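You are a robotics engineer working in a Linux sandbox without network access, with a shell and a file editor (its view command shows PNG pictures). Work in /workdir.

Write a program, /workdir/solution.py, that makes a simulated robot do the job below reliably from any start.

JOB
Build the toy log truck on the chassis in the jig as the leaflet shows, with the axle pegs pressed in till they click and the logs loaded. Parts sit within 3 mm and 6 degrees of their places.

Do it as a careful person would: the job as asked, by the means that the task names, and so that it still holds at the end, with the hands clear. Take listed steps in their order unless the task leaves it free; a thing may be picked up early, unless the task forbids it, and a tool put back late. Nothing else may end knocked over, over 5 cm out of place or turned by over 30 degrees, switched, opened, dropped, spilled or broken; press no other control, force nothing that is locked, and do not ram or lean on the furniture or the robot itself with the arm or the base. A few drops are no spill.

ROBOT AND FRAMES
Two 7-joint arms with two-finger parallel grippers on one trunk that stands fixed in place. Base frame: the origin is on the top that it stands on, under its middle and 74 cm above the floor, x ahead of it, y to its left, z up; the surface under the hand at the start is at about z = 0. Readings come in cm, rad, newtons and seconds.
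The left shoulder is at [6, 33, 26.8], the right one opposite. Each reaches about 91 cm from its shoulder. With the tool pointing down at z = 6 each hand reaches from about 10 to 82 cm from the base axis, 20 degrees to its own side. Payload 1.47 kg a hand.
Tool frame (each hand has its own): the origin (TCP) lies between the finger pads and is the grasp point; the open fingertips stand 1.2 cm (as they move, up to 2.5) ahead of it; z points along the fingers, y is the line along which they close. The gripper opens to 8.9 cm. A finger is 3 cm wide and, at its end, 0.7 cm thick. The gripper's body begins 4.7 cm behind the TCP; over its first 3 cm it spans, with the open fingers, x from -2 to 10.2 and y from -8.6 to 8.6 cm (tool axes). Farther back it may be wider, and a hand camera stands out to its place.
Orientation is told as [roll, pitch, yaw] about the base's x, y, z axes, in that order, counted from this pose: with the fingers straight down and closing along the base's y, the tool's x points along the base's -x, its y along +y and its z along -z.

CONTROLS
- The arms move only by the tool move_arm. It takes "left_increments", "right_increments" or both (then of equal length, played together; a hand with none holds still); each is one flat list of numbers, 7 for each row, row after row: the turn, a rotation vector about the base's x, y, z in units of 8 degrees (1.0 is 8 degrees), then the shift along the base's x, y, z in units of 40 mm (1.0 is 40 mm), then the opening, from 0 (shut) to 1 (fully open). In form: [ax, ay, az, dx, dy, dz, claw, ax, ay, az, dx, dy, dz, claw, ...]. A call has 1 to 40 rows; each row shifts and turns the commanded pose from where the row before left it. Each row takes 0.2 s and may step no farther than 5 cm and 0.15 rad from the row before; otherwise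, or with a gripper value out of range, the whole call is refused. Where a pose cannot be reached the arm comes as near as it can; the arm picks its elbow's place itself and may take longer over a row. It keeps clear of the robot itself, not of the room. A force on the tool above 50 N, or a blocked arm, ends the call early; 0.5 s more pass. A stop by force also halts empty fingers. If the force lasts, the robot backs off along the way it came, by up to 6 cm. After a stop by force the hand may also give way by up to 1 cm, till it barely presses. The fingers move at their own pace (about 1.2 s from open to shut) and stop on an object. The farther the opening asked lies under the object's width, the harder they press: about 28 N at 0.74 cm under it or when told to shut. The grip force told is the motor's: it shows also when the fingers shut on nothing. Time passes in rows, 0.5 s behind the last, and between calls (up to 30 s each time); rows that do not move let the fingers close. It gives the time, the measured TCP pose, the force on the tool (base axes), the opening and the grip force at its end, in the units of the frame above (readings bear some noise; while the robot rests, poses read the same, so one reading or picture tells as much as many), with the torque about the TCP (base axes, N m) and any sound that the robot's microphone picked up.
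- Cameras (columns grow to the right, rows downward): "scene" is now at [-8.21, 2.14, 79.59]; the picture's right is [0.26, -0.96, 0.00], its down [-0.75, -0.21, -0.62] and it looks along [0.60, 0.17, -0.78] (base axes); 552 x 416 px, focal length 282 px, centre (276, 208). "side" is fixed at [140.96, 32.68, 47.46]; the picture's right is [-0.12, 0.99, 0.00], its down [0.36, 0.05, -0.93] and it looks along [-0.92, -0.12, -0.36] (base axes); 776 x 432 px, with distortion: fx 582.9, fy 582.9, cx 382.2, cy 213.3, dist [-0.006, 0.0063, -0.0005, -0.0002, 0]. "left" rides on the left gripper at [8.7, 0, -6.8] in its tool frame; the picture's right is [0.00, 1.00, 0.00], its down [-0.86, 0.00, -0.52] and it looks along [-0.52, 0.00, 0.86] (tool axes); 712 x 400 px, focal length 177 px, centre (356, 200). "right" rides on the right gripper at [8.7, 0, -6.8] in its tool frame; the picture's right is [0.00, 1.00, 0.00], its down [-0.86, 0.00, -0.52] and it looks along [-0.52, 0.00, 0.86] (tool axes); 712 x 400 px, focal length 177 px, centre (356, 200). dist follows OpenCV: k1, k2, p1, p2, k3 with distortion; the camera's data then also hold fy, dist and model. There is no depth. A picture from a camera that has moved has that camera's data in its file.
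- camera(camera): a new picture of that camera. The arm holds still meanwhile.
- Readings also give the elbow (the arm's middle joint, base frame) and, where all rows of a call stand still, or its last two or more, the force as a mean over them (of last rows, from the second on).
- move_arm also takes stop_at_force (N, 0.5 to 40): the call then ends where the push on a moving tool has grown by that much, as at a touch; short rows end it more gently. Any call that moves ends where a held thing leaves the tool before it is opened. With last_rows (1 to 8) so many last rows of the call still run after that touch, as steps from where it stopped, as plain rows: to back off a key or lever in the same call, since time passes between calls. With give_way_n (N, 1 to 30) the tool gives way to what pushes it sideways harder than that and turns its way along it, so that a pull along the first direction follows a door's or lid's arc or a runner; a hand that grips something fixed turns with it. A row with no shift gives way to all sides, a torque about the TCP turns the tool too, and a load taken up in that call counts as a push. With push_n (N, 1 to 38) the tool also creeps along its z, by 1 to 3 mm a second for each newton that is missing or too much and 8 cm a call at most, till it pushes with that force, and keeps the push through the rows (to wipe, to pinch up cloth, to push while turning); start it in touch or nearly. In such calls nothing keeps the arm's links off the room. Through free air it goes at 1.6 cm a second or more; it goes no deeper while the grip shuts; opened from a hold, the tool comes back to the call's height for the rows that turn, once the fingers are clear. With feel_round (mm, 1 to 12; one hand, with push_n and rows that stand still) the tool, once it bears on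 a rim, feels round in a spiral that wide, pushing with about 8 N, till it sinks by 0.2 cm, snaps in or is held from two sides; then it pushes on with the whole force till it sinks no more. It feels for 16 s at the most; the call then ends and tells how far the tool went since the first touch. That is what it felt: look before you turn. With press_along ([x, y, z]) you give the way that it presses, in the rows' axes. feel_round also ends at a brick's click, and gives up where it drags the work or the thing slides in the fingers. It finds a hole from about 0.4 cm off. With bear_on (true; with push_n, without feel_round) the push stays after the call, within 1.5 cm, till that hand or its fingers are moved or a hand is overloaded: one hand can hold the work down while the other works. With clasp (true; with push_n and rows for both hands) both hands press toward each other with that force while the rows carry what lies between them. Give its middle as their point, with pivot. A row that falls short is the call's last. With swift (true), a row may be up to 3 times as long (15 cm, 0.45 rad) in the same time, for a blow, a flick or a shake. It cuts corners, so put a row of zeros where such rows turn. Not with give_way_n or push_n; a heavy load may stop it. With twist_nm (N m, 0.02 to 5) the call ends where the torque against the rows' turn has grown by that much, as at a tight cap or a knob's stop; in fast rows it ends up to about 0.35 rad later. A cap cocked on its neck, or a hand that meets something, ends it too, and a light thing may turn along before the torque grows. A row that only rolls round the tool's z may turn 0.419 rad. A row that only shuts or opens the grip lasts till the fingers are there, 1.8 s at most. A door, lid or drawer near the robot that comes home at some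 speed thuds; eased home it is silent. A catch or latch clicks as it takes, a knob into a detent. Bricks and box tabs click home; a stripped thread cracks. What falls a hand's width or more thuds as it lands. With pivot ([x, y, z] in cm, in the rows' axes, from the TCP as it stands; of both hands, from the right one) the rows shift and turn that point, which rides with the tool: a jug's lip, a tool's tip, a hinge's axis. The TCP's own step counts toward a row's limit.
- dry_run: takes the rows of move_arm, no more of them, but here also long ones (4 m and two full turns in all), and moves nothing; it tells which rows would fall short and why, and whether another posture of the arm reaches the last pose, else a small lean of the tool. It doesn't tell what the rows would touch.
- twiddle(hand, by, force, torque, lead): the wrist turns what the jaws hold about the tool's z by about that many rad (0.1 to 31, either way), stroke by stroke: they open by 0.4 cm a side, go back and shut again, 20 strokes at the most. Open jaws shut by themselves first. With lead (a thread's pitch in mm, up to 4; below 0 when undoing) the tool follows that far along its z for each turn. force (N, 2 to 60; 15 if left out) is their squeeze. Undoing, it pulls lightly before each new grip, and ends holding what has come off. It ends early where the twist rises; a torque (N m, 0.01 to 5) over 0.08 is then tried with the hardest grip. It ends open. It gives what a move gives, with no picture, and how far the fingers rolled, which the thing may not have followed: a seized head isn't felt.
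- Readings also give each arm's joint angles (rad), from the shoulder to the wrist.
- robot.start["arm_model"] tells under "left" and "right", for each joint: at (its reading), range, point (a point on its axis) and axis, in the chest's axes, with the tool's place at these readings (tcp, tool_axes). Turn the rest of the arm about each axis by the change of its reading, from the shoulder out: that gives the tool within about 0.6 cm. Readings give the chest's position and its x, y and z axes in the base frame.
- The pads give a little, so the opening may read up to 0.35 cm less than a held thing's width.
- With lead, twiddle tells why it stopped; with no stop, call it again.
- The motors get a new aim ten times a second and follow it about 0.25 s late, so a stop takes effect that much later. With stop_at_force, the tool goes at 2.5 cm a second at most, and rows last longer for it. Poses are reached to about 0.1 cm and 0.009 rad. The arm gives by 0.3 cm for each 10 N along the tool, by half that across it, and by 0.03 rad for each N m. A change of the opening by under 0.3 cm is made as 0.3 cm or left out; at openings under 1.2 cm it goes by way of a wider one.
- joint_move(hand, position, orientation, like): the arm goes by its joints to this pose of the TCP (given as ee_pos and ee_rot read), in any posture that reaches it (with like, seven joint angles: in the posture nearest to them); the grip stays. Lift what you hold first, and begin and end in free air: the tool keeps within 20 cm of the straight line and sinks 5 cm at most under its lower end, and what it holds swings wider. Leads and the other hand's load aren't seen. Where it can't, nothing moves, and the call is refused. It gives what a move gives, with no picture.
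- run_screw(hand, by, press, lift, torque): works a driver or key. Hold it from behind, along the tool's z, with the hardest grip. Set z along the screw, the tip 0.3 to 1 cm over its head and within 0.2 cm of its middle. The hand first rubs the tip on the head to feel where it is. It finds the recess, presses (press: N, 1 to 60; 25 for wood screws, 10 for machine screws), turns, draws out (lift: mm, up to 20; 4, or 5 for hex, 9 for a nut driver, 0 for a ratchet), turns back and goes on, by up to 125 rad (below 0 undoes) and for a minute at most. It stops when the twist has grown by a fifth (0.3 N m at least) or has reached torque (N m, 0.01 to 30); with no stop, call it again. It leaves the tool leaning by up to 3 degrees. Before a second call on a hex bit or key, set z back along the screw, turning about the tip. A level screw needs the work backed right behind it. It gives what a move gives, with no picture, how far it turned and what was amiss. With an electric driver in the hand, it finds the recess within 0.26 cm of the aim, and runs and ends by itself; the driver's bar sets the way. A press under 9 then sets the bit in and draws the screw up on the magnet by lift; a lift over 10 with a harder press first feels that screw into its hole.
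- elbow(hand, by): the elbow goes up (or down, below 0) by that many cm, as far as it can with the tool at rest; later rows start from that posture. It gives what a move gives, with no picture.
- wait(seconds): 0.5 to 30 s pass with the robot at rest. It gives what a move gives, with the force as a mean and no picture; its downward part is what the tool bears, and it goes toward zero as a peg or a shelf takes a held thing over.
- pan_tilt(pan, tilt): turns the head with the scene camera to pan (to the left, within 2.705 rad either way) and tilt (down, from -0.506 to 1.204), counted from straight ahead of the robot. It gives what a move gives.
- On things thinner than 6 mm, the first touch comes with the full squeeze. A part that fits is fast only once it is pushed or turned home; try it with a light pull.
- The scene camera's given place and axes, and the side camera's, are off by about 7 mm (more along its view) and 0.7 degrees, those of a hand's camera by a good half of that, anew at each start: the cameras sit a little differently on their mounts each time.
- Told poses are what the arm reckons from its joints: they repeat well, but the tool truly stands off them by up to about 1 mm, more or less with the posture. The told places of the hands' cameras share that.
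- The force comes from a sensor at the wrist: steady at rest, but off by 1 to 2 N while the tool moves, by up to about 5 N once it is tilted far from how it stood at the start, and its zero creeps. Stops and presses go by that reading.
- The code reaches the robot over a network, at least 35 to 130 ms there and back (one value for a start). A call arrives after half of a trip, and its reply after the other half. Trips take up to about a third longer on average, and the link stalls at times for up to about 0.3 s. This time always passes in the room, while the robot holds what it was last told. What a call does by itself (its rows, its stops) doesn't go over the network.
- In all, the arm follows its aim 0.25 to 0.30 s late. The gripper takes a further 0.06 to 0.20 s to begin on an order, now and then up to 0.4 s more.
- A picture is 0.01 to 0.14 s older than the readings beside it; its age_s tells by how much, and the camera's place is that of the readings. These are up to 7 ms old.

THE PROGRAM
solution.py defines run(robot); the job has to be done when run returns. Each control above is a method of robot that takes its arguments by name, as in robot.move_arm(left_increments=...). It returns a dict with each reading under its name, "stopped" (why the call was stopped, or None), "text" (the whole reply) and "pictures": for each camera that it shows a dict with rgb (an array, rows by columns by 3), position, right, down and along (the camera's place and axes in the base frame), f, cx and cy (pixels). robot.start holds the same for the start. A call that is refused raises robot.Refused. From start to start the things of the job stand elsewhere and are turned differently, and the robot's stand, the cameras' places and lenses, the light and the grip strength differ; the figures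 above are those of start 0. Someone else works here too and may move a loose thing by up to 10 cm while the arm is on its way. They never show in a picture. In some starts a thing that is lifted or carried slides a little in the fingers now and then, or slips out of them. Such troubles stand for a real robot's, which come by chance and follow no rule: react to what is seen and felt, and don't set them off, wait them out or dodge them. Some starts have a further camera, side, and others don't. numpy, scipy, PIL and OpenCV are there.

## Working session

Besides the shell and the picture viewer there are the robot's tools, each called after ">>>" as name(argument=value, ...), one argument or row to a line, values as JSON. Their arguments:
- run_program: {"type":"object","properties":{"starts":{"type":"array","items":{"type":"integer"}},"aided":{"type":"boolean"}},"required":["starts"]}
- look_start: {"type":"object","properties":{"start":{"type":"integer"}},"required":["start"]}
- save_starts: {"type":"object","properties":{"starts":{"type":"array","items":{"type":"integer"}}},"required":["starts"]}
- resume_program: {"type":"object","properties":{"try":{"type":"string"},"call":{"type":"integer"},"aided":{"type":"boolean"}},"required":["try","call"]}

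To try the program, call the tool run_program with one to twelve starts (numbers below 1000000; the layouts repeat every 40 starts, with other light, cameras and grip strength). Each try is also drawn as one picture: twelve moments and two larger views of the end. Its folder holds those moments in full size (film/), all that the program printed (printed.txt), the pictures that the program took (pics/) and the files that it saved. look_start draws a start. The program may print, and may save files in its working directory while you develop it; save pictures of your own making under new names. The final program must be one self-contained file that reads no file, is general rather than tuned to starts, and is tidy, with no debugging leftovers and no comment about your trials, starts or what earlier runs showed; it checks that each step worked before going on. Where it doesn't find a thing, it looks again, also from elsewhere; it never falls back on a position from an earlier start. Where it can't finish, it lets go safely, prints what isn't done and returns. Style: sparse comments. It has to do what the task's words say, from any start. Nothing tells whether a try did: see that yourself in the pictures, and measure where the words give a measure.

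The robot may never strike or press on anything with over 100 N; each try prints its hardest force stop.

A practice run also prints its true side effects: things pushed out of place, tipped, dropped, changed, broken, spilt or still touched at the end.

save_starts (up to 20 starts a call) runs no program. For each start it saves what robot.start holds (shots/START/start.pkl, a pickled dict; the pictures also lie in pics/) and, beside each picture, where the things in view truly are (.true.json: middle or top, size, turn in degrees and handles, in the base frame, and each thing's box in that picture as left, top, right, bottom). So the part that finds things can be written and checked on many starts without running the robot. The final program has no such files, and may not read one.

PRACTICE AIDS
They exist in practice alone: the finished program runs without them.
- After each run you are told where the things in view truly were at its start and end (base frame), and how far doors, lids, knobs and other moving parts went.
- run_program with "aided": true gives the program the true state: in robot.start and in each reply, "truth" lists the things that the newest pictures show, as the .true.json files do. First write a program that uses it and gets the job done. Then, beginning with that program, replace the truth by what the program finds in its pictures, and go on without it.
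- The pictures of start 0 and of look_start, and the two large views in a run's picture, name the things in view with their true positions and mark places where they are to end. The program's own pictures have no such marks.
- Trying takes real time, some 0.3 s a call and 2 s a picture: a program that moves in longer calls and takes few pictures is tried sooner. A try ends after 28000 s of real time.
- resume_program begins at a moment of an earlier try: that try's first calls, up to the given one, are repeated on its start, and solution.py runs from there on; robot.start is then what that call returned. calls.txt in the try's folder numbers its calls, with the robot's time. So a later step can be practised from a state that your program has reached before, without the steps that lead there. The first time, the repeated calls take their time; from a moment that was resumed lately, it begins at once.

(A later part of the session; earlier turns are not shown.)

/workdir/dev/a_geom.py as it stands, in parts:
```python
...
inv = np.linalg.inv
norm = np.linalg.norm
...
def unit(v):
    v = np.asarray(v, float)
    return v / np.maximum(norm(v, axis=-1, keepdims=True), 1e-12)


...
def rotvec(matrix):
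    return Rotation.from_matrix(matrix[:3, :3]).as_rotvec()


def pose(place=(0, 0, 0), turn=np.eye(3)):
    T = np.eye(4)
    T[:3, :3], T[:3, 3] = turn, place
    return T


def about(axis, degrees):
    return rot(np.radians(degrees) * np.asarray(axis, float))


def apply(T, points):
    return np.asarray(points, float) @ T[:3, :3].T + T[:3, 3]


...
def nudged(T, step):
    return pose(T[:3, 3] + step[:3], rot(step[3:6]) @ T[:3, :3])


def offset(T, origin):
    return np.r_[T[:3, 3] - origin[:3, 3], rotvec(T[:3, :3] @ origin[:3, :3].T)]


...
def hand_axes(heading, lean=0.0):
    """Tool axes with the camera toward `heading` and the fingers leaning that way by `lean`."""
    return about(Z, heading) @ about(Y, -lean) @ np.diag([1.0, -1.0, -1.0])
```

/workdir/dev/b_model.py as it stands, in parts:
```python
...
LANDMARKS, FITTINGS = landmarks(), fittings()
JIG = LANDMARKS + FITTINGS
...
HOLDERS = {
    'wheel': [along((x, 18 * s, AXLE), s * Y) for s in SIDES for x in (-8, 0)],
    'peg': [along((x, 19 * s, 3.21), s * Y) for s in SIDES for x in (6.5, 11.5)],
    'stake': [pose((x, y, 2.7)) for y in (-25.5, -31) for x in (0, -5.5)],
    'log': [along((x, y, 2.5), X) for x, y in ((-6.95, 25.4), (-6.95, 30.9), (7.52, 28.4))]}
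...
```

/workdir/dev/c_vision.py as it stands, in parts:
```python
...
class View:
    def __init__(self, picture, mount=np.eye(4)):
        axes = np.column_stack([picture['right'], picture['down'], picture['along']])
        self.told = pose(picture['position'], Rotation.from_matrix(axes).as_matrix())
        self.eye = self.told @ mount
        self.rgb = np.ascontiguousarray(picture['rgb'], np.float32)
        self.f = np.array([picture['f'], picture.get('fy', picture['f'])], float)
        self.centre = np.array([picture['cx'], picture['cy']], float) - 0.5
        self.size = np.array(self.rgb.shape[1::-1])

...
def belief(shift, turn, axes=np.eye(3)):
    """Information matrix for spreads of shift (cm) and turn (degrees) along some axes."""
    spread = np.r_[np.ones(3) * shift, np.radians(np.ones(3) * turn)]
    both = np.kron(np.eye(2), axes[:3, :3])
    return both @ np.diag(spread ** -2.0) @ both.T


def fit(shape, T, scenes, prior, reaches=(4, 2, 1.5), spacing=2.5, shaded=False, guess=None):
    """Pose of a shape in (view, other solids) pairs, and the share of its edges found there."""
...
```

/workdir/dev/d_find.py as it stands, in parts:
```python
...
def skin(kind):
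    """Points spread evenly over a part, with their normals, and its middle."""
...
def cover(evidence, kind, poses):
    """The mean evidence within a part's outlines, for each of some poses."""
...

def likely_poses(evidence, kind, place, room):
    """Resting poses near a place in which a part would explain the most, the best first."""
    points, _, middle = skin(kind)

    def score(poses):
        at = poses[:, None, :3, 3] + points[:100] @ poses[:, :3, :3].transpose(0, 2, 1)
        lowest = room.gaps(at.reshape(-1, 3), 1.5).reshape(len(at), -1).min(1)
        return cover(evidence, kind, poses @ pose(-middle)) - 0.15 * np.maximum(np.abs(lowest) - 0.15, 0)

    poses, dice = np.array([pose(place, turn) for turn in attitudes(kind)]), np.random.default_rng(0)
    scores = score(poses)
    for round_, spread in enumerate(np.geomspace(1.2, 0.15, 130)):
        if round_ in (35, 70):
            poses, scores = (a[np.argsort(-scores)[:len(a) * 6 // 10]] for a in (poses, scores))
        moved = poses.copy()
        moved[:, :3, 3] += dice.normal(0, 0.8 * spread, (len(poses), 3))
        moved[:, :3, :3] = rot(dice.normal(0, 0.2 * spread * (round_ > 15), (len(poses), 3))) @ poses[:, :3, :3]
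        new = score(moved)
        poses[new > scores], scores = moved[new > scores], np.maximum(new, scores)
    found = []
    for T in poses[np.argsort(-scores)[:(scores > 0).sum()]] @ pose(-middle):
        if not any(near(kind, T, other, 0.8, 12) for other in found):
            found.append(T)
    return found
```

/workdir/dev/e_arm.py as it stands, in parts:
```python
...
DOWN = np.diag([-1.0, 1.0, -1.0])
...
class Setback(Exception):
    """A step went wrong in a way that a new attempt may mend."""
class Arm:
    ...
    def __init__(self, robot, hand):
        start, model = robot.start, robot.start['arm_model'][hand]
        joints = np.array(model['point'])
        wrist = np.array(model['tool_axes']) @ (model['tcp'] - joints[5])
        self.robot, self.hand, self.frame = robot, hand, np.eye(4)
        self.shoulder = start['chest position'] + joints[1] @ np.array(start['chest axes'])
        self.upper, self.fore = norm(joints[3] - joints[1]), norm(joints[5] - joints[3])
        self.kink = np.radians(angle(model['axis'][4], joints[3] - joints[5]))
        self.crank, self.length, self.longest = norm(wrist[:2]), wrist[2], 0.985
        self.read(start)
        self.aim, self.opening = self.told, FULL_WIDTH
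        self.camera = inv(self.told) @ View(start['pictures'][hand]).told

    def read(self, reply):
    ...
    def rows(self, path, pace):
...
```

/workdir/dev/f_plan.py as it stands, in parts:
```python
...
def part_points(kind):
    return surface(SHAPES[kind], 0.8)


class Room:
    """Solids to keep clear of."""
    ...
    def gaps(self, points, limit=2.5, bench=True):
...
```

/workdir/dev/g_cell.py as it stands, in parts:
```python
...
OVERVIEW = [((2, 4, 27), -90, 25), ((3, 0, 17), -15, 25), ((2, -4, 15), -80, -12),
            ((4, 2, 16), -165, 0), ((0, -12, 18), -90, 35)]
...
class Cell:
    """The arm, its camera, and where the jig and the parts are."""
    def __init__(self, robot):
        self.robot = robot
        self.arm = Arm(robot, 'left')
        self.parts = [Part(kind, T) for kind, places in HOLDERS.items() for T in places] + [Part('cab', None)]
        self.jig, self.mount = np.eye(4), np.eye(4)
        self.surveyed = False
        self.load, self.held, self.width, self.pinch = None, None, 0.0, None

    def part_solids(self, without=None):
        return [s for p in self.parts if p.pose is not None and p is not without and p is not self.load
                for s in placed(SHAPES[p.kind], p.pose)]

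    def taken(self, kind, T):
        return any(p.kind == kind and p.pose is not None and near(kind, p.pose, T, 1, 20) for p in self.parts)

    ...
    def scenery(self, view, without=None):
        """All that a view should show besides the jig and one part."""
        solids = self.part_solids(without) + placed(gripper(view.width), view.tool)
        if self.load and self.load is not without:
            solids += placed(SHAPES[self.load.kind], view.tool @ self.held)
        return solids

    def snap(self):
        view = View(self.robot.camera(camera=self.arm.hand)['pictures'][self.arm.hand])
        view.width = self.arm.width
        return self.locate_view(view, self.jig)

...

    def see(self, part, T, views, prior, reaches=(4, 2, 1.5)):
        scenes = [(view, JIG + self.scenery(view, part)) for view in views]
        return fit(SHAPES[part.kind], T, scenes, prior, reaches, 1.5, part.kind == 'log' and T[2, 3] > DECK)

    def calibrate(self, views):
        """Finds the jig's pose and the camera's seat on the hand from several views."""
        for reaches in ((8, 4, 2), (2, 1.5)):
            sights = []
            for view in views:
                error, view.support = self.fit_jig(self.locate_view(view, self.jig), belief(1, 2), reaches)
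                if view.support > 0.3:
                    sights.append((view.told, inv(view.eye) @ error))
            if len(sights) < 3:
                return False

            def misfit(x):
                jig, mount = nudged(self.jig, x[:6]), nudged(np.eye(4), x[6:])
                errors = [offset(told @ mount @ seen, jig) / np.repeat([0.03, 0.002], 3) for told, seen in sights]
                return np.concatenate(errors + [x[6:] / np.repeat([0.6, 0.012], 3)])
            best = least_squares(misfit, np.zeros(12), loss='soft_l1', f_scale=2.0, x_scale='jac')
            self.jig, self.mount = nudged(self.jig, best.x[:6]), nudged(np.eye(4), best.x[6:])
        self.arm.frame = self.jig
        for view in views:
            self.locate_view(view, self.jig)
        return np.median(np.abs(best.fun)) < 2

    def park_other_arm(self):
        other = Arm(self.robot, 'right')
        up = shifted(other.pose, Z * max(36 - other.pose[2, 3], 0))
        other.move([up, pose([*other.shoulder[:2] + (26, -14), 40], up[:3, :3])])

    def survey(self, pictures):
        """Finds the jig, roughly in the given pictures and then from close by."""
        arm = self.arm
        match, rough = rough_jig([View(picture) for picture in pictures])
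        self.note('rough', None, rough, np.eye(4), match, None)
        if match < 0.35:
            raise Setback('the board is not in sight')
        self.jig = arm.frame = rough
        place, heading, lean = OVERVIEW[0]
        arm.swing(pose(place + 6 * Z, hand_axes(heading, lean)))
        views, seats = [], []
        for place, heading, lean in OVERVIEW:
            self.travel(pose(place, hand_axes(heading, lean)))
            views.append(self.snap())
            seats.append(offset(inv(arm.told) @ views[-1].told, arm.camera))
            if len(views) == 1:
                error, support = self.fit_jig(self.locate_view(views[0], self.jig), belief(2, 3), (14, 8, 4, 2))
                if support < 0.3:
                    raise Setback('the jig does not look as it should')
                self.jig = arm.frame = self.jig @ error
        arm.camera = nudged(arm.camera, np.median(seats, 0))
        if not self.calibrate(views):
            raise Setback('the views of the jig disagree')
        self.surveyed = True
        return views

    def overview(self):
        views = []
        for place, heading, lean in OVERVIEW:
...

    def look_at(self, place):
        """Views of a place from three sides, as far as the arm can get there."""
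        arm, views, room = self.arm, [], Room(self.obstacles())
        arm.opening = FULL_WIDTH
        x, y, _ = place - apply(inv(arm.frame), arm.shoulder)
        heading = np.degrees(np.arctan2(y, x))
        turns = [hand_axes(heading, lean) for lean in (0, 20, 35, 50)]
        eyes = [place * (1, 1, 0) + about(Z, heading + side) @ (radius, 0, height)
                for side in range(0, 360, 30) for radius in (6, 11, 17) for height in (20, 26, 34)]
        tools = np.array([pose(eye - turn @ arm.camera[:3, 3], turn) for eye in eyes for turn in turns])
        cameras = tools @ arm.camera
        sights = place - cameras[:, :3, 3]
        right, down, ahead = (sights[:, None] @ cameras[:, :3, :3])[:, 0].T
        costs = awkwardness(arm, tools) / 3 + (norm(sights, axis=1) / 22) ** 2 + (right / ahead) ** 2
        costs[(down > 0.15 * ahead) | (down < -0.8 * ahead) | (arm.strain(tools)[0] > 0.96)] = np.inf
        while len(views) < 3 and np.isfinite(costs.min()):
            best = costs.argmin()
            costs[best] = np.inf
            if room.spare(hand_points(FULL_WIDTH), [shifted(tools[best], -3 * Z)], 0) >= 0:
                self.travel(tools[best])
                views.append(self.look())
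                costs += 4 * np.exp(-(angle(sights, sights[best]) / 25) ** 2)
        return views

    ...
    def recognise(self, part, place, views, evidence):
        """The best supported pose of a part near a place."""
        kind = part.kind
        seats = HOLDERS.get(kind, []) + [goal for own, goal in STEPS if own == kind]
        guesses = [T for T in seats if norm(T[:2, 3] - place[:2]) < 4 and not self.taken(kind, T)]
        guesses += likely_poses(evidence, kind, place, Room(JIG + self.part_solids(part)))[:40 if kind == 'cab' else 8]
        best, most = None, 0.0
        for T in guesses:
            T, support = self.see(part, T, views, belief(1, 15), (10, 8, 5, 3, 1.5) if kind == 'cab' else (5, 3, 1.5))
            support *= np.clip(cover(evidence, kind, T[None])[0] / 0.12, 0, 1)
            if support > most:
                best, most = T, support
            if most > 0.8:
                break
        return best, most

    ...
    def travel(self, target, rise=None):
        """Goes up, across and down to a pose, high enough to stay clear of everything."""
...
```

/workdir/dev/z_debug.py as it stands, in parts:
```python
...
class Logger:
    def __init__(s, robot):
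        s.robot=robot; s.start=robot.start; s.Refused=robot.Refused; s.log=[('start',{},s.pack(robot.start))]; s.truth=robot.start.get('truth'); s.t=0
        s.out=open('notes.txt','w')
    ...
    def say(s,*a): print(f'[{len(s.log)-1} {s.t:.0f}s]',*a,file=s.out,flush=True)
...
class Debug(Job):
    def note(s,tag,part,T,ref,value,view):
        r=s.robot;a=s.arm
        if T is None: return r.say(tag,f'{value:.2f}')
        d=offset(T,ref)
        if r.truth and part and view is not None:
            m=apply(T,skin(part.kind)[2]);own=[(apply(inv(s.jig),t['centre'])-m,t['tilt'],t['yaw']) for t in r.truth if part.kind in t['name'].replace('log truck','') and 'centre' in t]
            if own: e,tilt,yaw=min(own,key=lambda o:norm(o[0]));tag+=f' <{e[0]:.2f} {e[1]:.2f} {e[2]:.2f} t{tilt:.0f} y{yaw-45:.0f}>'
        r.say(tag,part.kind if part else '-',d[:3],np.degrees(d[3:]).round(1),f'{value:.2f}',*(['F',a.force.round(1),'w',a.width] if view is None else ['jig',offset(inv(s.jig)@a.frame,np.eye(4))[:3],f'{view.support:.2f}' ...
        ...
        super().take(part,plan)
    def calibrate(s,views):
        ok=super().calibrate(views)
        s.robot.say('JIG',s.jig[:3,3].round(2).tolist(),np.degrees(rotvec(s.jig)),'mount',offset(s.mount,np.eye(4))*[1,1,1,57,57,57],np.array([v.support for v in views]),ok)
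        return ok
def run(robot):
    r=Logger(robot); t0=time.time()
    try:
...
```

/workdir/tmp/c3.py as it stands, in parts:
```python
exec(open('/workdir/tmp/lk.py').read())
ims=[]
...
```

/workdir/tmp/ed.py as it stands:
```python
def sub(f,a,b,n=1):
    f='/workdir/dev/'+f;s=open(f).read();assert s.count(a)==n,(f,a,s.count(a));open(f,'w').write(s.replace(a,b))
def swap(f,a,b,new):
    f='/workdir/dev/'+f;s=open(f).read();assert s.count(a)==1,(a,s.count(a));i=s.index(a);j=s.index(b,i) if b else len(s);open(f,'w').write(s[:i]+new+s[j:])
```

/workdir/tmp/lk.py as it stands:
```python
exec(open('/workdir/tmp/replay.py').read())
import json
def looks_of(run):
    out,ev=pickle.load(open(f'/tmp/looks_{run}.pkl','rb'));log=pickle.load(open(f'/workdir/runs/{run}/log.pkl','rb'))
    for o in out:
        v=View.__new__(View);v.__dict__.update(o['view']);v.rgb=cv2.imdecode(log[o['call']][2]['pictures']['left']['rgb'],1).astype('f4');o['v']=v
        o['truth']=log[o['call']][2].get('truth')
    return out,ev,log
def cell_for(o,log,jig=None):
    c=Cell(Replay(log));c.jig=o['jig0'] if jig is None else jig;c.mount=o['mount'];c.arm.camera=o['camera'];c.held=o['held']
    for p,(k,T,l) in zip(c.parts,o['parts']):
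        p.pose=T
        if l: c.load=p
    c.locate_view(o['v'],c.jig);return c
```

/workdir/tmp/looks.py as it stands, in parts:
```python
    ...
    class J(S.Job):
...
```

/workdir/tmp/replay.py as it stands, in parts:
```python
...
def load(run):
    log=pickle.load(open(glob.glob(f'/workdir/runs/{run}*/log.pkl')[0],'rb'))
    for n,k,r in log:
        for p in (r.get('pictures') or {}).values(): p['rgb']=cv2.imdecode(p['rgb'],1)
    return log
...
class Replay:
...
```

View /workdir/tmp/f.png

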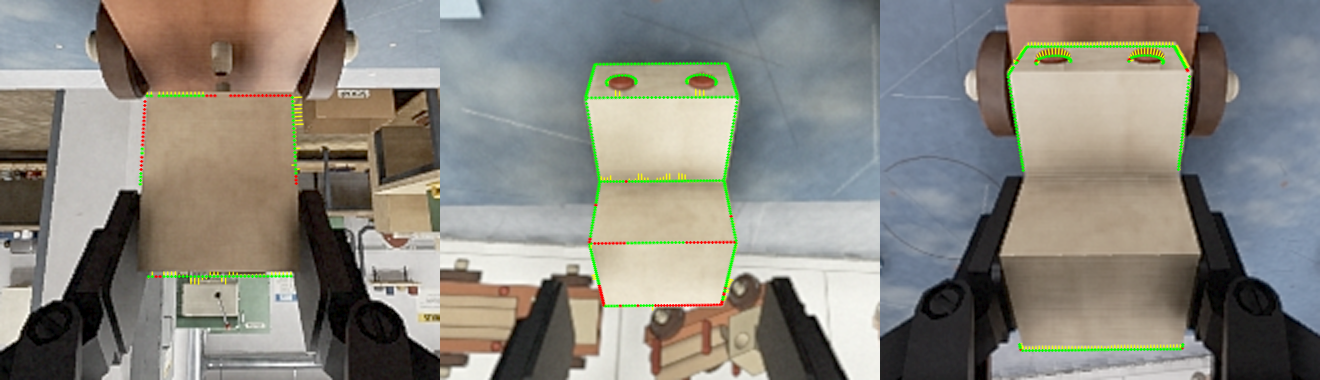

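```bash
cd /workdir && for r in 82 100 84; do echo == $r; grep -hE "(pick|held|done) <.*> cab" runs/009_start$r/notes.txt | sed 's/  */ /g' | cut -c1-125 | (head -4; echo ...; tail -2); done; grep -E "^\[(43[5-9]|44[0-9]) " runs/009_start82/notes.txt | cut -c1-110;  grep -hE "(held|done) <.*> stake" runs/009_start116/notes.txt | sed 's/  */ /g' | cut -c1-100 | sed -n '5,9p;16,20p'
```

```text
== 82
[348 429s] pick <0.05 0.15 -0.19 t12 y84> cab [0.04 0.05 0.03] [ 0.2 -0.2 0.6] 0.90 jig [-0. 0.02 -0.02] 0.70
[354 438s] held <-0.07 0.13 -0.11 t1 y90> cab [-0.02 0.05 -0.14] [ 0.2 0.2 -0. ] 0.46 jig [-0.05 0.03 -0.03] 0.74
[360 444s] held <-0.07 0.18 -0.10 t0 y91> cab [-0.01 -0. -0.01] [-0. 0.1 0. ] 0.44 jig [-0.04 0.04 0. ] 0.77
[367 451s] held <-0.00 0.14 -0.17 t0 y91> cab [ 0. -0. -0.] [-0. -0. 0.] 0.46 jig [-0.05 0.02 -0. ] 0.76
...
== 100
[243 332s] pick <0.03 0.03 -0.09 t17 y-191> cab [ 0.01 -0.02 -0.03] [-0.2 -0.4 0.4] 0.82 jig [0.03 0. 0.02] 0.49
[250 351s] held <-0.02 0.03 -0.16 t0 y90> cab [ 0. 0.1 -0.1] [ 0.4 -0.1 0.2] 0.94 jig [ 0.01 -0.04 -0.03] 0.82
[257 357s] held <-0.08 0.04 -0.11 t1 y89> cab [ 0.01 0.1 -0.02] [ 1.1 -0.1 0.1] 0.89 jig [ 0.02 -0.02 -0.03] 0.73
[264 364s] held <0.00 0.05 -0.19 t1 y89> cab [ 0. 0.01 -0. ] [ 0. -0. 0.] 0.92 jig [ 0.02 -0.02 -0.02] 0.79
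...
== 84
[80 126s] pick <-0.08 -0.02 -0.22 t0 y-184> cab [-0. -0.01 0.04] [ 0.1 0.2 -0.1] 0.86 jig [-0.06 -0.02 -0.01] 0.93
[274 365s] pick <-0.14 0.01 -0.25 t0 y-180> cab [ 0.03 -0.02 0.07] [-0.1 0. 0.1] 0.77 jig [-0.04 0.01 0. ] 0.94
[279 374s] held <-0.05 -0.01 -0.27 t0 y90> cab [0.04 0.03 0.01] [ 0.5 -0. 0.1] 0.96 jig [-0. 0.05 -0. ] 0.91
[294 388s] done <-0.11 0.03 -0.27 t0 y90> cab [-0.03 -0.03 0.1 ] [ 0.2 -0. -0.1] 0.87 jig [ 0.01 0.01 -0.01] 0.96
...
[436 521s] held <0.04 0.18 -0.06 t0 y90> cab [-0.04  0.   -0.01] [-0.   0.5 -0. ] 0.43 jig [-0.05  0.06  0.01]
[440 526s] creep cab [-0.04  0.04  1.13] [ 0.   0.5 -0.2] -0.30 F [-0.8  0.4 -0.7] w 5.0
[441 527s] creep cab [-0.04 -0.    1.04] [ 0.2  0.6 -0.1] 0.90 F [-2.6  1.7  0.5] w 5.0
[442 528s] creep cab [-0.04 -0.03  0.76] [ 0.2  0.6 -0. ] 1.99 F [-3.3  2.5  1.6] w 5.0
[443 528s] creep cab [-0.03  0.01  0.56] [-0.1  0.4 -0.2] 2.09 F [-4.1  2.1  1.7] w 5.0
[444 529s] creep cab [-0.05  0.    0.32] [-0.1  0.4 -0.2] 0.99 F [-3.5  1.   0.6] w 5.0
[445 530s] creep cab [-0.02  0.    0.2 ] [ 0.   0.4 -0.2] 3.79 F [-5.4  3.1  3.4] w 5.0
[446 531s] creep cab [-0.02  0.    0.19] [-0.1  0.3 -0.1] 8.29 F [-6.7  5.5  7.9] w 5.0
[446 531s] insert cab [-0.23 -0.01 -0.13] [-0.1  0.3 -0.1] -0.11 F [-6.7  5.5  7.9] w 5.0
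[334 437s] held <0.02 0.04 -0.26 t1 y135> stake [ 0.01 -0. 0.06] [-0.5 -0.6 0. ] 0.94 jig [ 0.05 -0.
[343 446s] done <0.07 -0.01 -0.19 t0 y-225> stake [-0.06 -0.03 -0. ] [ 1. -0.2 -0. ] 0.68 jig [ 0.06
[351 460s] held <0.09 0.10 -0.20 t1 y45> stake [-0. -0.01 0.08] [-0.7 0.7 -0. ] 0.96 jig [ 0.09 -0.0
[357 465s] held <0.08 0.12 -0.13 t3 y45> stake [ 0. 0. -0.03] [ 0.2 -0.3 -0. ] 0.97 jig [ 0.09 -0.05
[364 471s] held <0.12 0.19 -0.19 t4 y45> stake [ 0.01 0.03 -0.02] [ 0.5 -0.5 0. ] 0.93 jig [ 0.08 -0
[406 508s] held <0.09 0.17 -0.06 t5 y45> stake [ 0.03 0.02 -0.01] [ 0.5 -0.5 -0. ] 0.98 jig [ 0.07 -
[419 519s] done <0.12 0.06 -0.22 t0 y45> stake [ 0.02 -0.03 0.01] [ 0.8 0.6 -0. ] 0.76 jig [ 0.08 -0
```

```bash
cd /workdir && export OMP_NUM_THREADS=1 OPENBLAS_NUM_THREADS=1 && cat > tmp/c4.py <<'E'
exec(open('/workdir/tmp/lk.py').read())
np.set_printoptions(precision=2,suppress=True,linewidth=200,sign=' ',floatmode='fixed')
for run in sys.argv[2:]:
    out,ev,log=looks_of('009_start'+run);J=out[0]['jig0'];kind=sys.argv[1]
    w=np.array([t['centre'] for t in log[0][2]['truth'] if 'wheel' in t['name']])
    Jt=pose(np.round((w.mean(0)*(1,1,0)+4*unit((1,1,0))-(54.05,21.5,0))/7.0711)*7.0711+(54.05,21.5,0),about(Z,45)) if len(w)==4 else J
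    print('==',run,'jig err',offset(inv(Jt)@J,np.eye(4))*[1,1,1,57,57,57])
    for e in ev:
        if e['kind']==kind and e['tag'] in('held','done'):
            o=[o for o in out if o['call']==e['call']][0];m=apply(e['T'],skin(kind)[2])
            own=[(apply(inv(Jt),t['centre']),t) for t in o['truth'] if kind in t['name'].replace('log truck','')]
            if own:
                p,t=min(own,key=lambda q:norm(q[0]-m));print(e['call'],e['tag'],'believed',m,'true',p,'d',p-m,t['tilt'],t['yaw']-45,'tool vs arm',offset(o['v'].tool,inv(e['frame'])@log[e['call']][2].get('x',e['told']))[:3])
E
python3 tmp/c4.py cab 82 100 84 116 | awk 'NR<5||NR>12' | cut -c1-160
```

```text
== 82 jig err [ 0.04 -0.12  0.14 -0.09  0.11 -0.06]
354 held believed [ 6.34 -0.04 10.79] true [ 6.40 -0.04 10.80] d [ 0.06 -0.00  0.01] 1 90.0 tool vs arm [ 0.17 -0.08  0.10]
360 held believed [ 6.34 -0.09 10.38] true [ 6.40 -0.04 10.40] d [ 0.06  0.05  0.02] 0 91.0 tool vs arm [ 0.18 -0.09  0.16]
367 held believed [ 6.35 -0.11 10.45] true [ 6.47 -0.11 10.40] d [ 0.12  0.01 -0.05] 0 91.0 tool vs arm [ 0.18 -0.12  0.13]
429 held believed [  6.41   0.10  10.47] true [  6.47   0.18  10.50] d [ 0.06  0.08  0.03] 0 91.0 tool vs arm [ 0.15 -0.10  0.11]
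436 held believed [ 6.52 -0.08 10.43] true [ 6.68 -0.04 10.50] d [ 0.17  0.05  0.07] 0 90.0 tool vs arm [ 0.18 -0.10  0.15]
450 done believed [ 6.14 -0.02  8.15] true [ 6.26 -0.04  8.10] d [ 0.12 -0.01 -0.05] 0 90.0 tool vs arm [ 0.18 -0.11  0.16]
== 100 jig err [ 0.07 -0.02  0.14  0.03  0.03 -0.16]
250 held believed [  6.48   0.02  10.92] true [  6.54   0.01  10.90] d [ 0.06 -0.02 -0.02] 0 90.0 tool vs arm [ 0.06 -0.21  0.09]
257 held believed [ 6.26 -0.27 10.37] true [ 6.26 -0.28 10.40] d [-0.00 -0.00  0.03] 1 89.0 tool vs arm [ 0.06 -0.23  0.11]
264 held believed [ 6.25 -0.21 10.35] true [ 6.33 -0.21 10.30] d [ 0.08  0.01 -0.05] 1 89.0 tool vs arm [ 0.08 -0.23  0.12]
271 held believed [ 6.27 -0.22 10.43] true [ 6.33 -0.21 10.40] d [ 0.06  0.01 -0.03] 0 89.0 tool vs arm [ 0.05 -0.19  0.11]
278 held believed [ 6.27 -0.19 10.34] true [ 6.33 -0.21 10.30] d [ 0.06 -0.01 -0.04] 0 90.0 tool vs arm [ 0.05 -0.22  0.12]
285 held believed [ 6.09 -0.25 10.44] true [ 6.12 -0.28 10.40] d [ 0.02 -0.03 -0.04] 1 90.0 tool vs arm [ 0.08 -0.22  0.13]
294 held believed [ 6.15 -0.34 10.45] true [ 6.19 -0.35 10.40] d [ 0.03 -0.01 -0.05] 1 89.0 tool vs arm [ 0.07 -0.22  0.09]
304 done believed [ 6.12 -0.02  8.12] true [ 6.12  0.01  8.10] d [-0.00  0.02 -0.02] 0 90.0 tool vs arm [ 0.07 -0.19  0.15]
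== 84 jig err [ 0.14  0.04  0.16 -0.00 -0.09  0.01]
279 held believed [  6.18   0.21  10.80] true [  6.26   0.25  10.70] d [ 0.08  0.03 -0.10] 0 90.0 tool vs arm [-0.01  0.05  0.01]
294 done believed [ 6.17 -0.04  8.20] true [ 6.19  0.04  8.10] d [ 0.02  0.07 -0.10] 0 90.0 tool vs arm [ 0.04 -0.01  0.07]
== 116 jig err [ 0.06 -0.08  0.20  0.02  0.07  0.09]
274 held believed [  6.33   0.17  10.75] true [  6.39   0.28  10.80] d [ 0.05  0.10  0.05] 1 90.0 tool vs arm [ 0.09 -0.08  0.01]
289 done believed [ 6.15 -0.04  8.20] true [ 6.25 -0.01  8.10] d [ 0.09  0.03 -0.10] 0 90.0 tool vs arm [ 0.15 -0.08 -0.02]
```

```bash
cd /workdir && export OMP_NUM_THREADS=1 OPENBLAS_NUM_THREADS=1 && cat > tmp/c5.py <<'E'
exec(open('/workdir/tmp/lk.py').read())
np.set_printoptions(precision=2,suppress=True,linewidth=200,sign=' ',floatmode='fixed')
def told(r): return pose(r['left_ee_pos'],Rotation.from_euler('xyz',r['left_ee_rot']).as_matrix()@DOWN)
for run in sys.argv[1:]:
    out,ev,log=looks_of('009_start'+run);print('==',run,list(log[out[0]['call']][2]))
    for o in out[::5]:
        i=o['call'];a=told(log[i-1][2]);b=told(log[i][2]) if 'left_ee_pos' in log[i][2] else a;c=o['v'].told@inv(o['camera'])
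        k=[1,1,1,57,57,57]
        print(i,'cam-vs-move',offset(b,a)*k,'derived-vs-told (tool axes)',offset(inv(b)@c,np.eye(4))*k,'z',b[:3,2],log[i][2]['pictures']['left'].get('age_s'),log[i-1][2]['left_width'])
E
python3 tmp/c5.py 82 100| cut -c1-230
```

```text
== 82 ['stopped', 'text', 'taken', 'truth', 'pictures']
20 cam-vs-move [ 0.00  0.00  0.00  0.00  0.00  0.00] derived-vs-told (tool axes) [ 0.02  0.06 -0.02 -0.09 -0.09 -0.02] z [ 0.33 -0.08 -0.94] 0.047 8.89
40 cam-vs-move [ 0.00  0.00  0.00  0.00  0.00  0.00] derived-vs-told (tool axes) [-0.05  0.02 -0.01 -0.09 -0.03  0.02] z [-0.18 -0.18 -0.97] 0.04 5.77
66 cam-vs-move [ 0.00  0.00  0.00  0.00  0.00  0.00] derived-vs-told (tool axes) [-0.02 -0.08  0.01 -0.08 -0.06 -0.05] z [ 0.19  0.17 -0.97] 0.025 4.97
97 cam-vs-move [ 0.00  0.00  0.00  0.00  0.00  0.00] derived-vs-told (tool axes) [-0.02 -0.07  0.01  0.06 -0.16  0.07] z [ 0.18  0.18 -0.97] 0.046 4.97
139 cam-vs-move [ 0.00  0.00  0.00  0.00  0.00  0.00] derived-vs-told (tool axes) [-0.04 -0.06 -0.02 -0.13 -0.01 -0.04] z [ 0.11  0.26 -0.96] 0.046 4.97
178 cam-vs-move [ 0.00  0.00  0.00  0.00  0.00  0.00] derived-vs-told (tool axes) [-0.05 -0.04 -0.01 -0.06 -0.01  0.03] z [ 0.05  0.30 -0.95] 0.024 4.97
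230 cam-vs-move [ 0.00  0.00  0.00  0.00  0.00  0.00] derived-vs-told (tool axes) [ 0.00 -0.01 -0.01 -0.08 -0.05 -0.04] z [-0.01  0.00 -1.00] 0.048 3.99
276 cam-vs-move [ 0.00  0.00  0.00  0.00  0.00  0.00] derived-vs-told (tool axes) [-0.04 -0.03 -0.00 -0.09 -0.03  0.07] z [-0.01  0.01 -1.00] 0.027 1.47
348 cam-vs-move [ 0.00  0.00  0.00  0.00  0.00  0.00] derived-vs-told (tool axes) [-0.20 -0.10  0.03  0.15 -0.00 -0.00] z [ 0.45  0.33 -0.83] 0.036 6.61
381 cam-vs-move [ 0.00  0.00  0.00  0.00  0.00  0.00] derived-vs-told (tool axes) [-0.15 -0.09  0.07  0.04 -0.04 -0.01] z [ 0.51  0.49 -0.71] 0.021 5.0
415 cam-vs-move [ 0.00  0.00  0.00  0.00  0.00  0.00] derived-vs-told (tool axes) [-0.20 -0.06  0.06  0.14 -0.02  0.01] z [ 0.51  0.50 -0.70] 0.036 5.0
453 cam-vs-move [ 0.00  0.00  0.00  0.00  0.00  0.00] derived-vs-told (tool axes) [ 0.09 -0.01 -0.05 -0.05  0.06  0.04] z [ 0.21 -0.13 -0.97] 0.05 2.76
486 cam-vs-move [ 0.00  0.00  0.00  0.00  0.00  0.00] derived-vs-told (tool axes) [-0.03  0.04  0.00 -0.07 -0.13  0.00] z [ 0.26 -0.01 -0.97] 0.023 1.15
518 cam-vs-move [ 0.00  0.00  0.00  0.00  0.00  0.00] derived-vs-told (tool axes) [ 0.04  0.01  0.01 -0.06 -0.03 -0.02] z [ 0.22 -0.13 -0.97] 0.038 2.76
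545 cam-vs-move [ 0.00  0.00  0.00  0.00  0.00  0.00] derived-vs-told (tool axes) [-0.08  0.11 -0.12 -0.07 -0.12 -0.01] z [-0.01 -0.01 -1.00] 0.044 2.97
567 cam-vs-move [ 0.00  0.00  0.00  0.00  0.00  0.00] derived-vs-told (tool axes) [-0.12  0.01 -0.00  0.03 -0.26  0.05] z [-0.01 -0.00 -1.00] 0.023 2.2
583 cam-vs-move [ 0.00  0.00  0.00  0.00  0.00  0.00] derived-vs-told (tool axes) [-0.07 -0.11 -0.02  0.15 -0.02  0.13] z [ 0.00 -0.00 -1.00] 0.026 8.89
== 100 ['stopped', 'text', 'taken', 'truth', 'pictures']
20 cam-vs-move [ 0.00  0.00  0.00  0.00  0.00  0.00] derived-vs-told (tool axes) [ 0.01  0.06  0.02 -0.00  0.05 -0.00] z [ 0.33 -0.06 -0.94] 0.053 8.89
40 cam-vs-move [ 0.00  0.00  0.00  0.00  0.00  0.00] derived-vs-told (tool axes) [-0.04  0.05  0.00  0.02 -0.07 -0.05] z [-0.19 -0.17 -0.97] 0.028 4.97
65 cam-vs-move [ 0.00  0.00  0.00  0.00  0.00  0.00] derived-vs-told (tool axes) [-0.10  0.00  0.01 -0.01  0.04 -0.04] z [-0.18 -0.18 -0.97] 0.027 6.6
94 cam-vs-move [ 0.00  0.00  0.00  0.00  0.00  0.00] derived-vs-told (tool axes) [-0.03 -0.05 -0.02 -0.04  0.06  0.06] z [ 0.18  0.19 -0.97] 0.05 5.8
140 cam-vs-move [ 0.00  0.00  0.00  0.00  0.00  0.00] derived-vs-told (tool axes) [-0.08  0.01 -0.02  0.01 -0.03  0.03] z [ 0.00  0.00 -1.00] 0.047 1.43
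209 cam-vs-move [ 0.00  0.00  0.00  0.00  0.00  0.00] derived-vs-told (tool axes) [-0.08 -0.01  0.02  0.06  0.05  0.01] z [ 0.00  0.01 -1.00] 0.042 3.07
257 cam-vs-move [ 0.00  0.00  0.00  0.00  0.00  0.00] derived-vs-told (tool axes) [-0.24  0.06  0.09  0.17  0.10 -0.05] z [ 0.50 -0.51 -0.70] 0.052 4.21
294 cam-vs-move [ 0.00  0.00  0.00  0.00  0.00  0.00] derived-vs-told (tool axes) [-0.22  0.07  0.10  0.11 -0.00  0.01] z [ 0.51 -0.53 -0.68] 0.035 4.21
325 cam-vs-move [ 0.00  0.00  0.00  0.00  0.00  0.00] derived-vs-told (tool axes) [-0.04  0.01 -0.03  0.05  0.05 -0.02] z [ 0.00  0.01 -1.00] 0.032 2.81
357 cam-vs-move [ 0.00  0.00  0.00  0.00  0.00  0.00] derived-vs-told (tool axes) [-0.00  0.06 -0.01  0.04 -0.05  0.00] z [ 0.24  0.07 -0.97] 0.032 2.0
384 cam-vs-move [ 0.00  0.00  0.00  0.00  0.00  0.00] derived-vs-told (tool axes) [-0.10  0.06 -0.00  0.09  0.04 -0.02] z [-0.01 -0.00 -1.00] 0.053 2.16
403 cam-vs-move [ 0.00  0.00  0.00  0.00  0.00  0.00] derived-vs-told (tool axes) [-0.13  0.03  0.03  0.07 -0.02 -0.14] z [ 0.00 -0.00 -1.00] 0.022 8.84
418 cam-vs-move [ 0.00  0.00  0.00  0.00  0.00  0.00] derived-vs-told (tool axes) [-0.03  0.03 -0.02  0.04 -0.01 -0.02] z [ 0.00 -0.00 -1.00] 0.028 8.84
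436 cam-vs-move [ 0.00  0.00  0.00  0.00  0.00  0.00] derived-vs-told (tool axes) [-0.10  0.16 -0.05 -0.03 -0.08  0.07] z [-0.01 -0.36 -0.93] 0.047 2.99
455 cam-vs-move [ 0.00  0.00  0.00  0.00  0.00  0.00] derived-vs-told (tool axes) [-0.02  0.05  0.02 -0.07 -0.05  0.02] z [ 0.36  0.21 -0.91] 0.036 8.89
```

```bash
cd /workdir && export OMP_NUM_THREADS=1 OPENBLAS_NUM_THREADS=1 && cat > tmp/c6.py <<'E'
exec(open('/workdir/tmp/lk.py').read())
np.set_printoptions(precision=3,suppress=True,linewidth=200,sign=' ',floatmode='fixed')
def told(r): return pose(r['left_ee_pos'],Rotation.from_euler('xyz',r['left_ee_rot']).as_matrix()@DOWN)
for run in sys.argv[1:]:
    log=pickle.load(open(f'/workdir/runs/009_start{run}/log.pkl','rb'));D=[]
    for i,(n,k,r) in enumerate(log):
        if n=='camera' and 'left' in r['pictures'] and log[i-1][0]=='move_arm':
            p=r['pictures']['left'];rows=np.reshape(log[i-1][1]['left_increments'],(-1,7))
            D.append((told(log[i-1][2]),np.array(p['position']),rows[-1,3:6]*4,rows[-1,:3]))
    if run==sys.argv[1]: print({k:v for k,v in p.items() if k!='rgb'})
    T=np.array([d[0] for d in D]);y=np.array([d[1] for d in D])-T[:,:3,3];v=np.array([d[2] for d in D]);n=len(D);R=T[:,:3,:3]
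    I=np.tile(np.eye(3),(n,1,1));g=R[:,2,:]
    for name,A in (('rigid',R),('+world',np.concatenate([R,I],2)),('+lag',np.concatenate([R,I,v[:,:,None],unit(v)[:,:,None]],2)),('+scale',np.concatenate([R,I,unit(v)[:,:,None],(T[:,:3,3]-(6,33,27))[:,:,None]/50],2))):
        A=A.reshape(3*n,-1);x=np.linalg.lstsq(A,y.ravel(),rcond=None)[0];print(run,name,x,'rms',(A@x-y.ravel()).reshape(n,3).std(0))
    s=log[0][2];print('  start',apply(inv(told(s)),s['pictures']['left']['position']),'right',apply(inv(pose(s['right_ee_pos'],Rotation.from_euler('xyz',s['right_ee_rot']).as_matrix()@DOWN)),s['pictures']['right']['position']))
E
python3 tmp/c6.py 82 100 116 | cut -c1-330
```

```text
{'position': array([ 65.160,  10.630,  28.720]), 'right': array([-0.708, -0.706,  0.003]), 'down': array([-0.705,  0.707, -0.064]), 'along': array([ 0.043, -0.047, -0.998]), 'f': 176.6, 'cx': 356.0, 'cy': 200.0, 'age_s': 0.024}
82 rigid [ 8.692 -0.004 -6.931] rms [ 0.048  0.050  0.036]
82 +world [ 8.657 -0.001 -6.779  0.049 -0.050  0.170] rms [ 0.020  0.020  0.027]
82 +lag [ 8.656 -0.001 -6.778  0.049 -0.050  0.168  0.008 -0.005] rms [ 0.020  0.021  0.025]
82 +scale [ 8.657 -0.000 -6.782  0.041 -0.047  0.171  0.003  0.009] rms [ 0.020  0.020  0.027]
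  start [ 8.620 -0.060 -6.970] right [ 8.730 -0.020 -6.780]
100 rigid [ 8.687 -0.002 -6.896] rms [ 0.043  0.040  0.035]
100 +world [ 8.659  0.003 -6.772  0.053 -0.008  0.138] rms [ 0.024  0.020  0.031]
100 +lag [ 8.659  0.004 -6.769  0.052 -0.007  0.138  0.004 -0.004] rms [ 0.024  0.021  0.030]
100 +scale [ 8.659  0.003 -6.773  0.051 -0.008  0.138  0.002  0.002] rms [ 0.024  0.020  0.031]
  start [ 8.610 -0.030 -6.910] right [ 8.720 -0.004 -6.810]
116 rigid [ 8.726 -0.004 -6.904] rms [ 0.037  0.043  0.026]
116 +world [ 8.654 -0.003 -6.775  0.044 -0.043  0.149] rms [ 0.022  0.020  0.022]
116 +lag [ 8.653 -0.003 -6.776  0.044 -0.044  0.148  0.003  0.002] rms [ 0.022  0.020  0.022]
116 +scale [ 8.653 -0.004 -6.779  0.040 -0.041  0.149  0.005  0.005] rms [ 0.022  0.020  0.022]
  start [ 8.620 -0.040 -6.930] right [ 8.720  0.010 -6.790]
```

```bash
cd /workdir && export OMP_NUM_THREADS=1 OPENBLAS_NUM_THREADS=1 && cp -r dev tmp/dev009 && python3 - <<'E'
exec(open('/workdir/tmp/ed.py').read())
sub('c_vision.py',"""    def __init__(self, picture, mount=np.eye(4)):
""","""    def __init__(self, picture):
""")
sub('c_vision.py',"""        self.told = pose(picture['position'], Rotation.from_matrix(axes).as_matrix())
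        self.eye = self.told @ mount
""","""        self.eye = pose(picture['position'], Rotation.from_matrix(axes).as_matrix())
""")
sub('e_arm.py',"View(start['pictures'][hand]).told","View(start['pictures'][hand]).eye")
sub('g_cell.py',"""        self.jig, self.mount = np.eye(4), np.eye(4)
        self.surveyed = False
""","""        self.jig, self.surveyed = np.eye(4), False
""")
swap('g_cell.py',"        view.width = self.arm.width\n","    def see(",'''        view.told, view.width = self.arm.told, self.arm.width
        return self.locate_view(view, self.jig)

    def locate_view(self, view, jig):
        view.tool = inv(jig) @ view.told
        view.eye = view.tool @ self.arm.camera
        return view

    def fit_jig(self, view, prior, reaches):
        return fit(LANDMARKS, np.eye(4), [(view, FITTINGS + self.scenery(view))], prior, reaches, spacing=3.5)

    def look(self):
        """Takes a picture and trims the arm's frame by what it shows of the jig."""
        view = self.snap()
        error, view.support = self.fit_jig(view, belief(0.04, 0.07), (2, 1.5))
        self.arm.frame = self.jig @ error
        return self.locate_view(view, self.arm.frame)

''')
swap('g_cell.py',"    def calibrate(","    def park_other_arm",'''    def calibrate(self, views):
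        """Finds the jig's pose and the camera's seat on the hand from several views."""
        arm, seat = self.arm, self.arm.camera
        self.surveyed = False
        for reaches in ((8, 4, 2), (2, 1.5)):
            sights = []
            for view in views:
                error, view.support = self.fit_jig(self.locate_view(view, self.jig), belief(1, 2), reaches)
                if view.support > 0.3:
                    sights.append((view.told, inv(view.eye) @ error))
            if len(sights) < 3:
                raise Setback('the jig does not look as it should')

            def misfit(x):
                jig, camera = nudged(self.jig, x[:6]), nudged(seat, x[6:])
                errors = [offset(told @ camera @ seen, jig) / np.repeat([0.03, 0.002], 3) for told, seen in sights]
                return np.concatenate(errors + [x[6:] / np.repeat([0.6, 0.012], 3)])
            best = least_squares(misfit, np.zeros(12), loss='soft_l1', f_scale=2.0, x_scale='jac')
            if np.median(np.abs(best.fun)) > 2 * len(reaches) - 2:
                raise Setback('the views of the jig disagree')
            self.jig, arm.camera = nudged(self.jig, best.x[:6]), nudged(seat, best.x[6:])
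        arm.frame, self.surveyed = self.jig, True
        return [self.locate_view(view, self.jig) for view in views]

''')
swap('g_cell.py',"        views, seats = [], []\n","    def look_at(",'''        self.travel(pose(place, hand_axes(heading, lean)))
        error, support = self.fit_jig(self.snap(), belief(2, 3), (14, 8, 4, 2))
        if support < 0.3:
            raise Setback('the jig does not look as it should')
        self.jig = arm.frame = self.jig @ error
        return self.overview()

    def overview(self):
        """Views of the whole board. They fix the jig's pose, at first and again if it has slid."""
        views = []
        for place, heading, lean in OVERVIEW:
            self.travel(pose(place, hand_axes(heading, lean)))
            views.append(self.look())
        return views if self.surveyed and np.median([view.support for view in views]) > 0.7 else self.calibrate(views)

''')
sub('g_cell.py',"""            support *= np.clip(cover(evidence, kind, T[None])[0] / 0.12, 0, 1)
""","""            support *= np.clip(cover(evidence, kind, T[None])[0] / 0.12, 0, 1)
            support *= not self.taken(kind, T) and -0.5 < room.gaps(apply(T, part_points(kind))).min() + 0.3 * (kind != 'log') < 0.9
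""")
sub('g_cell.py',"""        kind = part.kind
        seats = HOLDERS""","""        kind, room = part.kind, Room(JIG + self.part_solids(part))
        seats = HOLDERS""")
sub('g_cell.py',"likely_poses(evidence, kind, place, Room(JIG + self.part_solids(part)))","likely_poses(evidence, kind, place, room)")
sub('z_debug.py',"""        ok=super().calibrate(views)
        s.robot.say('JIG',s.jig[:3,3].round(2).tolist(),np.degrees(rotvec(s.jig)),'mount',offset(s.mount,np.eye(4))*[1,1,1,57,57,57],np.array([v.support for v in views]),ok)
        return ok""","""        ok=super().calibrate(views)
        s.robot.say('JIG',s.jig[:3,3].round(2).tolist(),np.degrees(rotvec(s.jig)),'cam',s.arm.camera[:3,3],np.array([v.support for v in views]))
        return ok
    def overview(s):
        v=super().overview();s.robot.say('OVERVIEW',np.array([x.support for x in v]));return v""")
E
grep -n "room.gaps(apply(T, part_points(kind))).min()" dev/g_cell.py
cat > tmp/c7.py <<'E'
"""jig calibration of the present code on logged survey views vs truth"""
exec(open('/workdir/tmp/lk.py').read())
np.set_printoptions(precision=2,suppress=True,linewidth=200,sign=' ',floatmode='fixed')
def told(r): return pose(r['left_ee_pos'],Rotation.from_euler('xyz',r['left_ee_rot']).as_matrix()@DOWN)
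for run in sys.argv[1:]:
    log=load('009_start'+run);out,ev=pickle.load(open(f'/tmp/looks_009_start{run}.pkl','rb'));J=out[0]['jig0']
    Jt=pose(np.round((J[:3,3]*(1,1,0)-(54.05,21.5,0))/7.0711)*7.0711+(54.05,21.5,0),about(Z,45))
    c=Cell(Replay(log));c.jig=J;vs={}
    for i,(n,k,r) in enumerate(log):
        if n=='camera' and 'left' in r['pictures'] and 'left_ee_pos' in log[i-1][2]:
            v=View(r['pictures']['left']);v.told=told(log[i-1][2]);v.width=log[i-1][2]['left_width'];vs[i]=v
    c.calibrate(list(vs.values())[:5]);k=[1,1,1,57,57,57];new=[];old=[]
    for o in out:
        if o['call'] in vs and norm((o['jig']-J)[:3,3])<1e-6:
            c.held=o['held'];c.load=None
            for p,(kk,T,l) in zip(c.parts,o['parts']):
                p.pose=T
                if l: c.load=p
            e,s=c.fit_jig(c.locate_view(vs[o['call']],c.jig),belief(.04,.07),(2,1.5));new.append([*e[:3,3],s]);old.append([*(inv(J)@o['frame'])[:3,3],o['v'].support])
    print(run,'old',offset(inv(Jt)@J,np.eye(4))*k,'new',offset(inv(Jt)@c.jig,np.eye(4))*k,'\n    trims old',np.std(old,0),np.mean(old,0),'new',np.std(new,0),np.mean(new,0),len(new),flush=True)
E
python3 tmp/c7.py 82 100 116 43 > tmp/o1 & python3 tmp/c7.py 80 84 91 103 94 > tmp/o2; wait; cat tmp/o1 tmp/o2
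```

```text
174:            support *= not self.taken(kind, T) and -0.5 < room.gaps(apply(T, part_points(kind))).min() + 0.3 * (kind != 'log') < 0.9Traceback (most recent call last):
  File "/workdir/tmp/c7.py", line 19, in <module>
    e,s=c.fit_jig(c.locate_view(vs[o['call']],c.jig),belief(.04,.07),(2,1.5));new.append([*e[:3,3],s]);old.append([*(inv(J)@o['frame'])[:3,3],o['v'].support])
                                                                                                                                              ~^^^^^
KeyError: 'v'
Traceback (most recent call last):
  File "/workdir/tmp/c7.py", line 19, in <module>
    e,s=c.fit_jig(c.locate_view(vs[o['call']],c.jig),belief(.04,.07),(2,1.5));new.append([*e[:3,3],s]);old.append([*(inv(J)@o['frame'])[:3,3],o['v'].support])
                                                                                                                                              ~^^^^^
KeyError: 'v'
```

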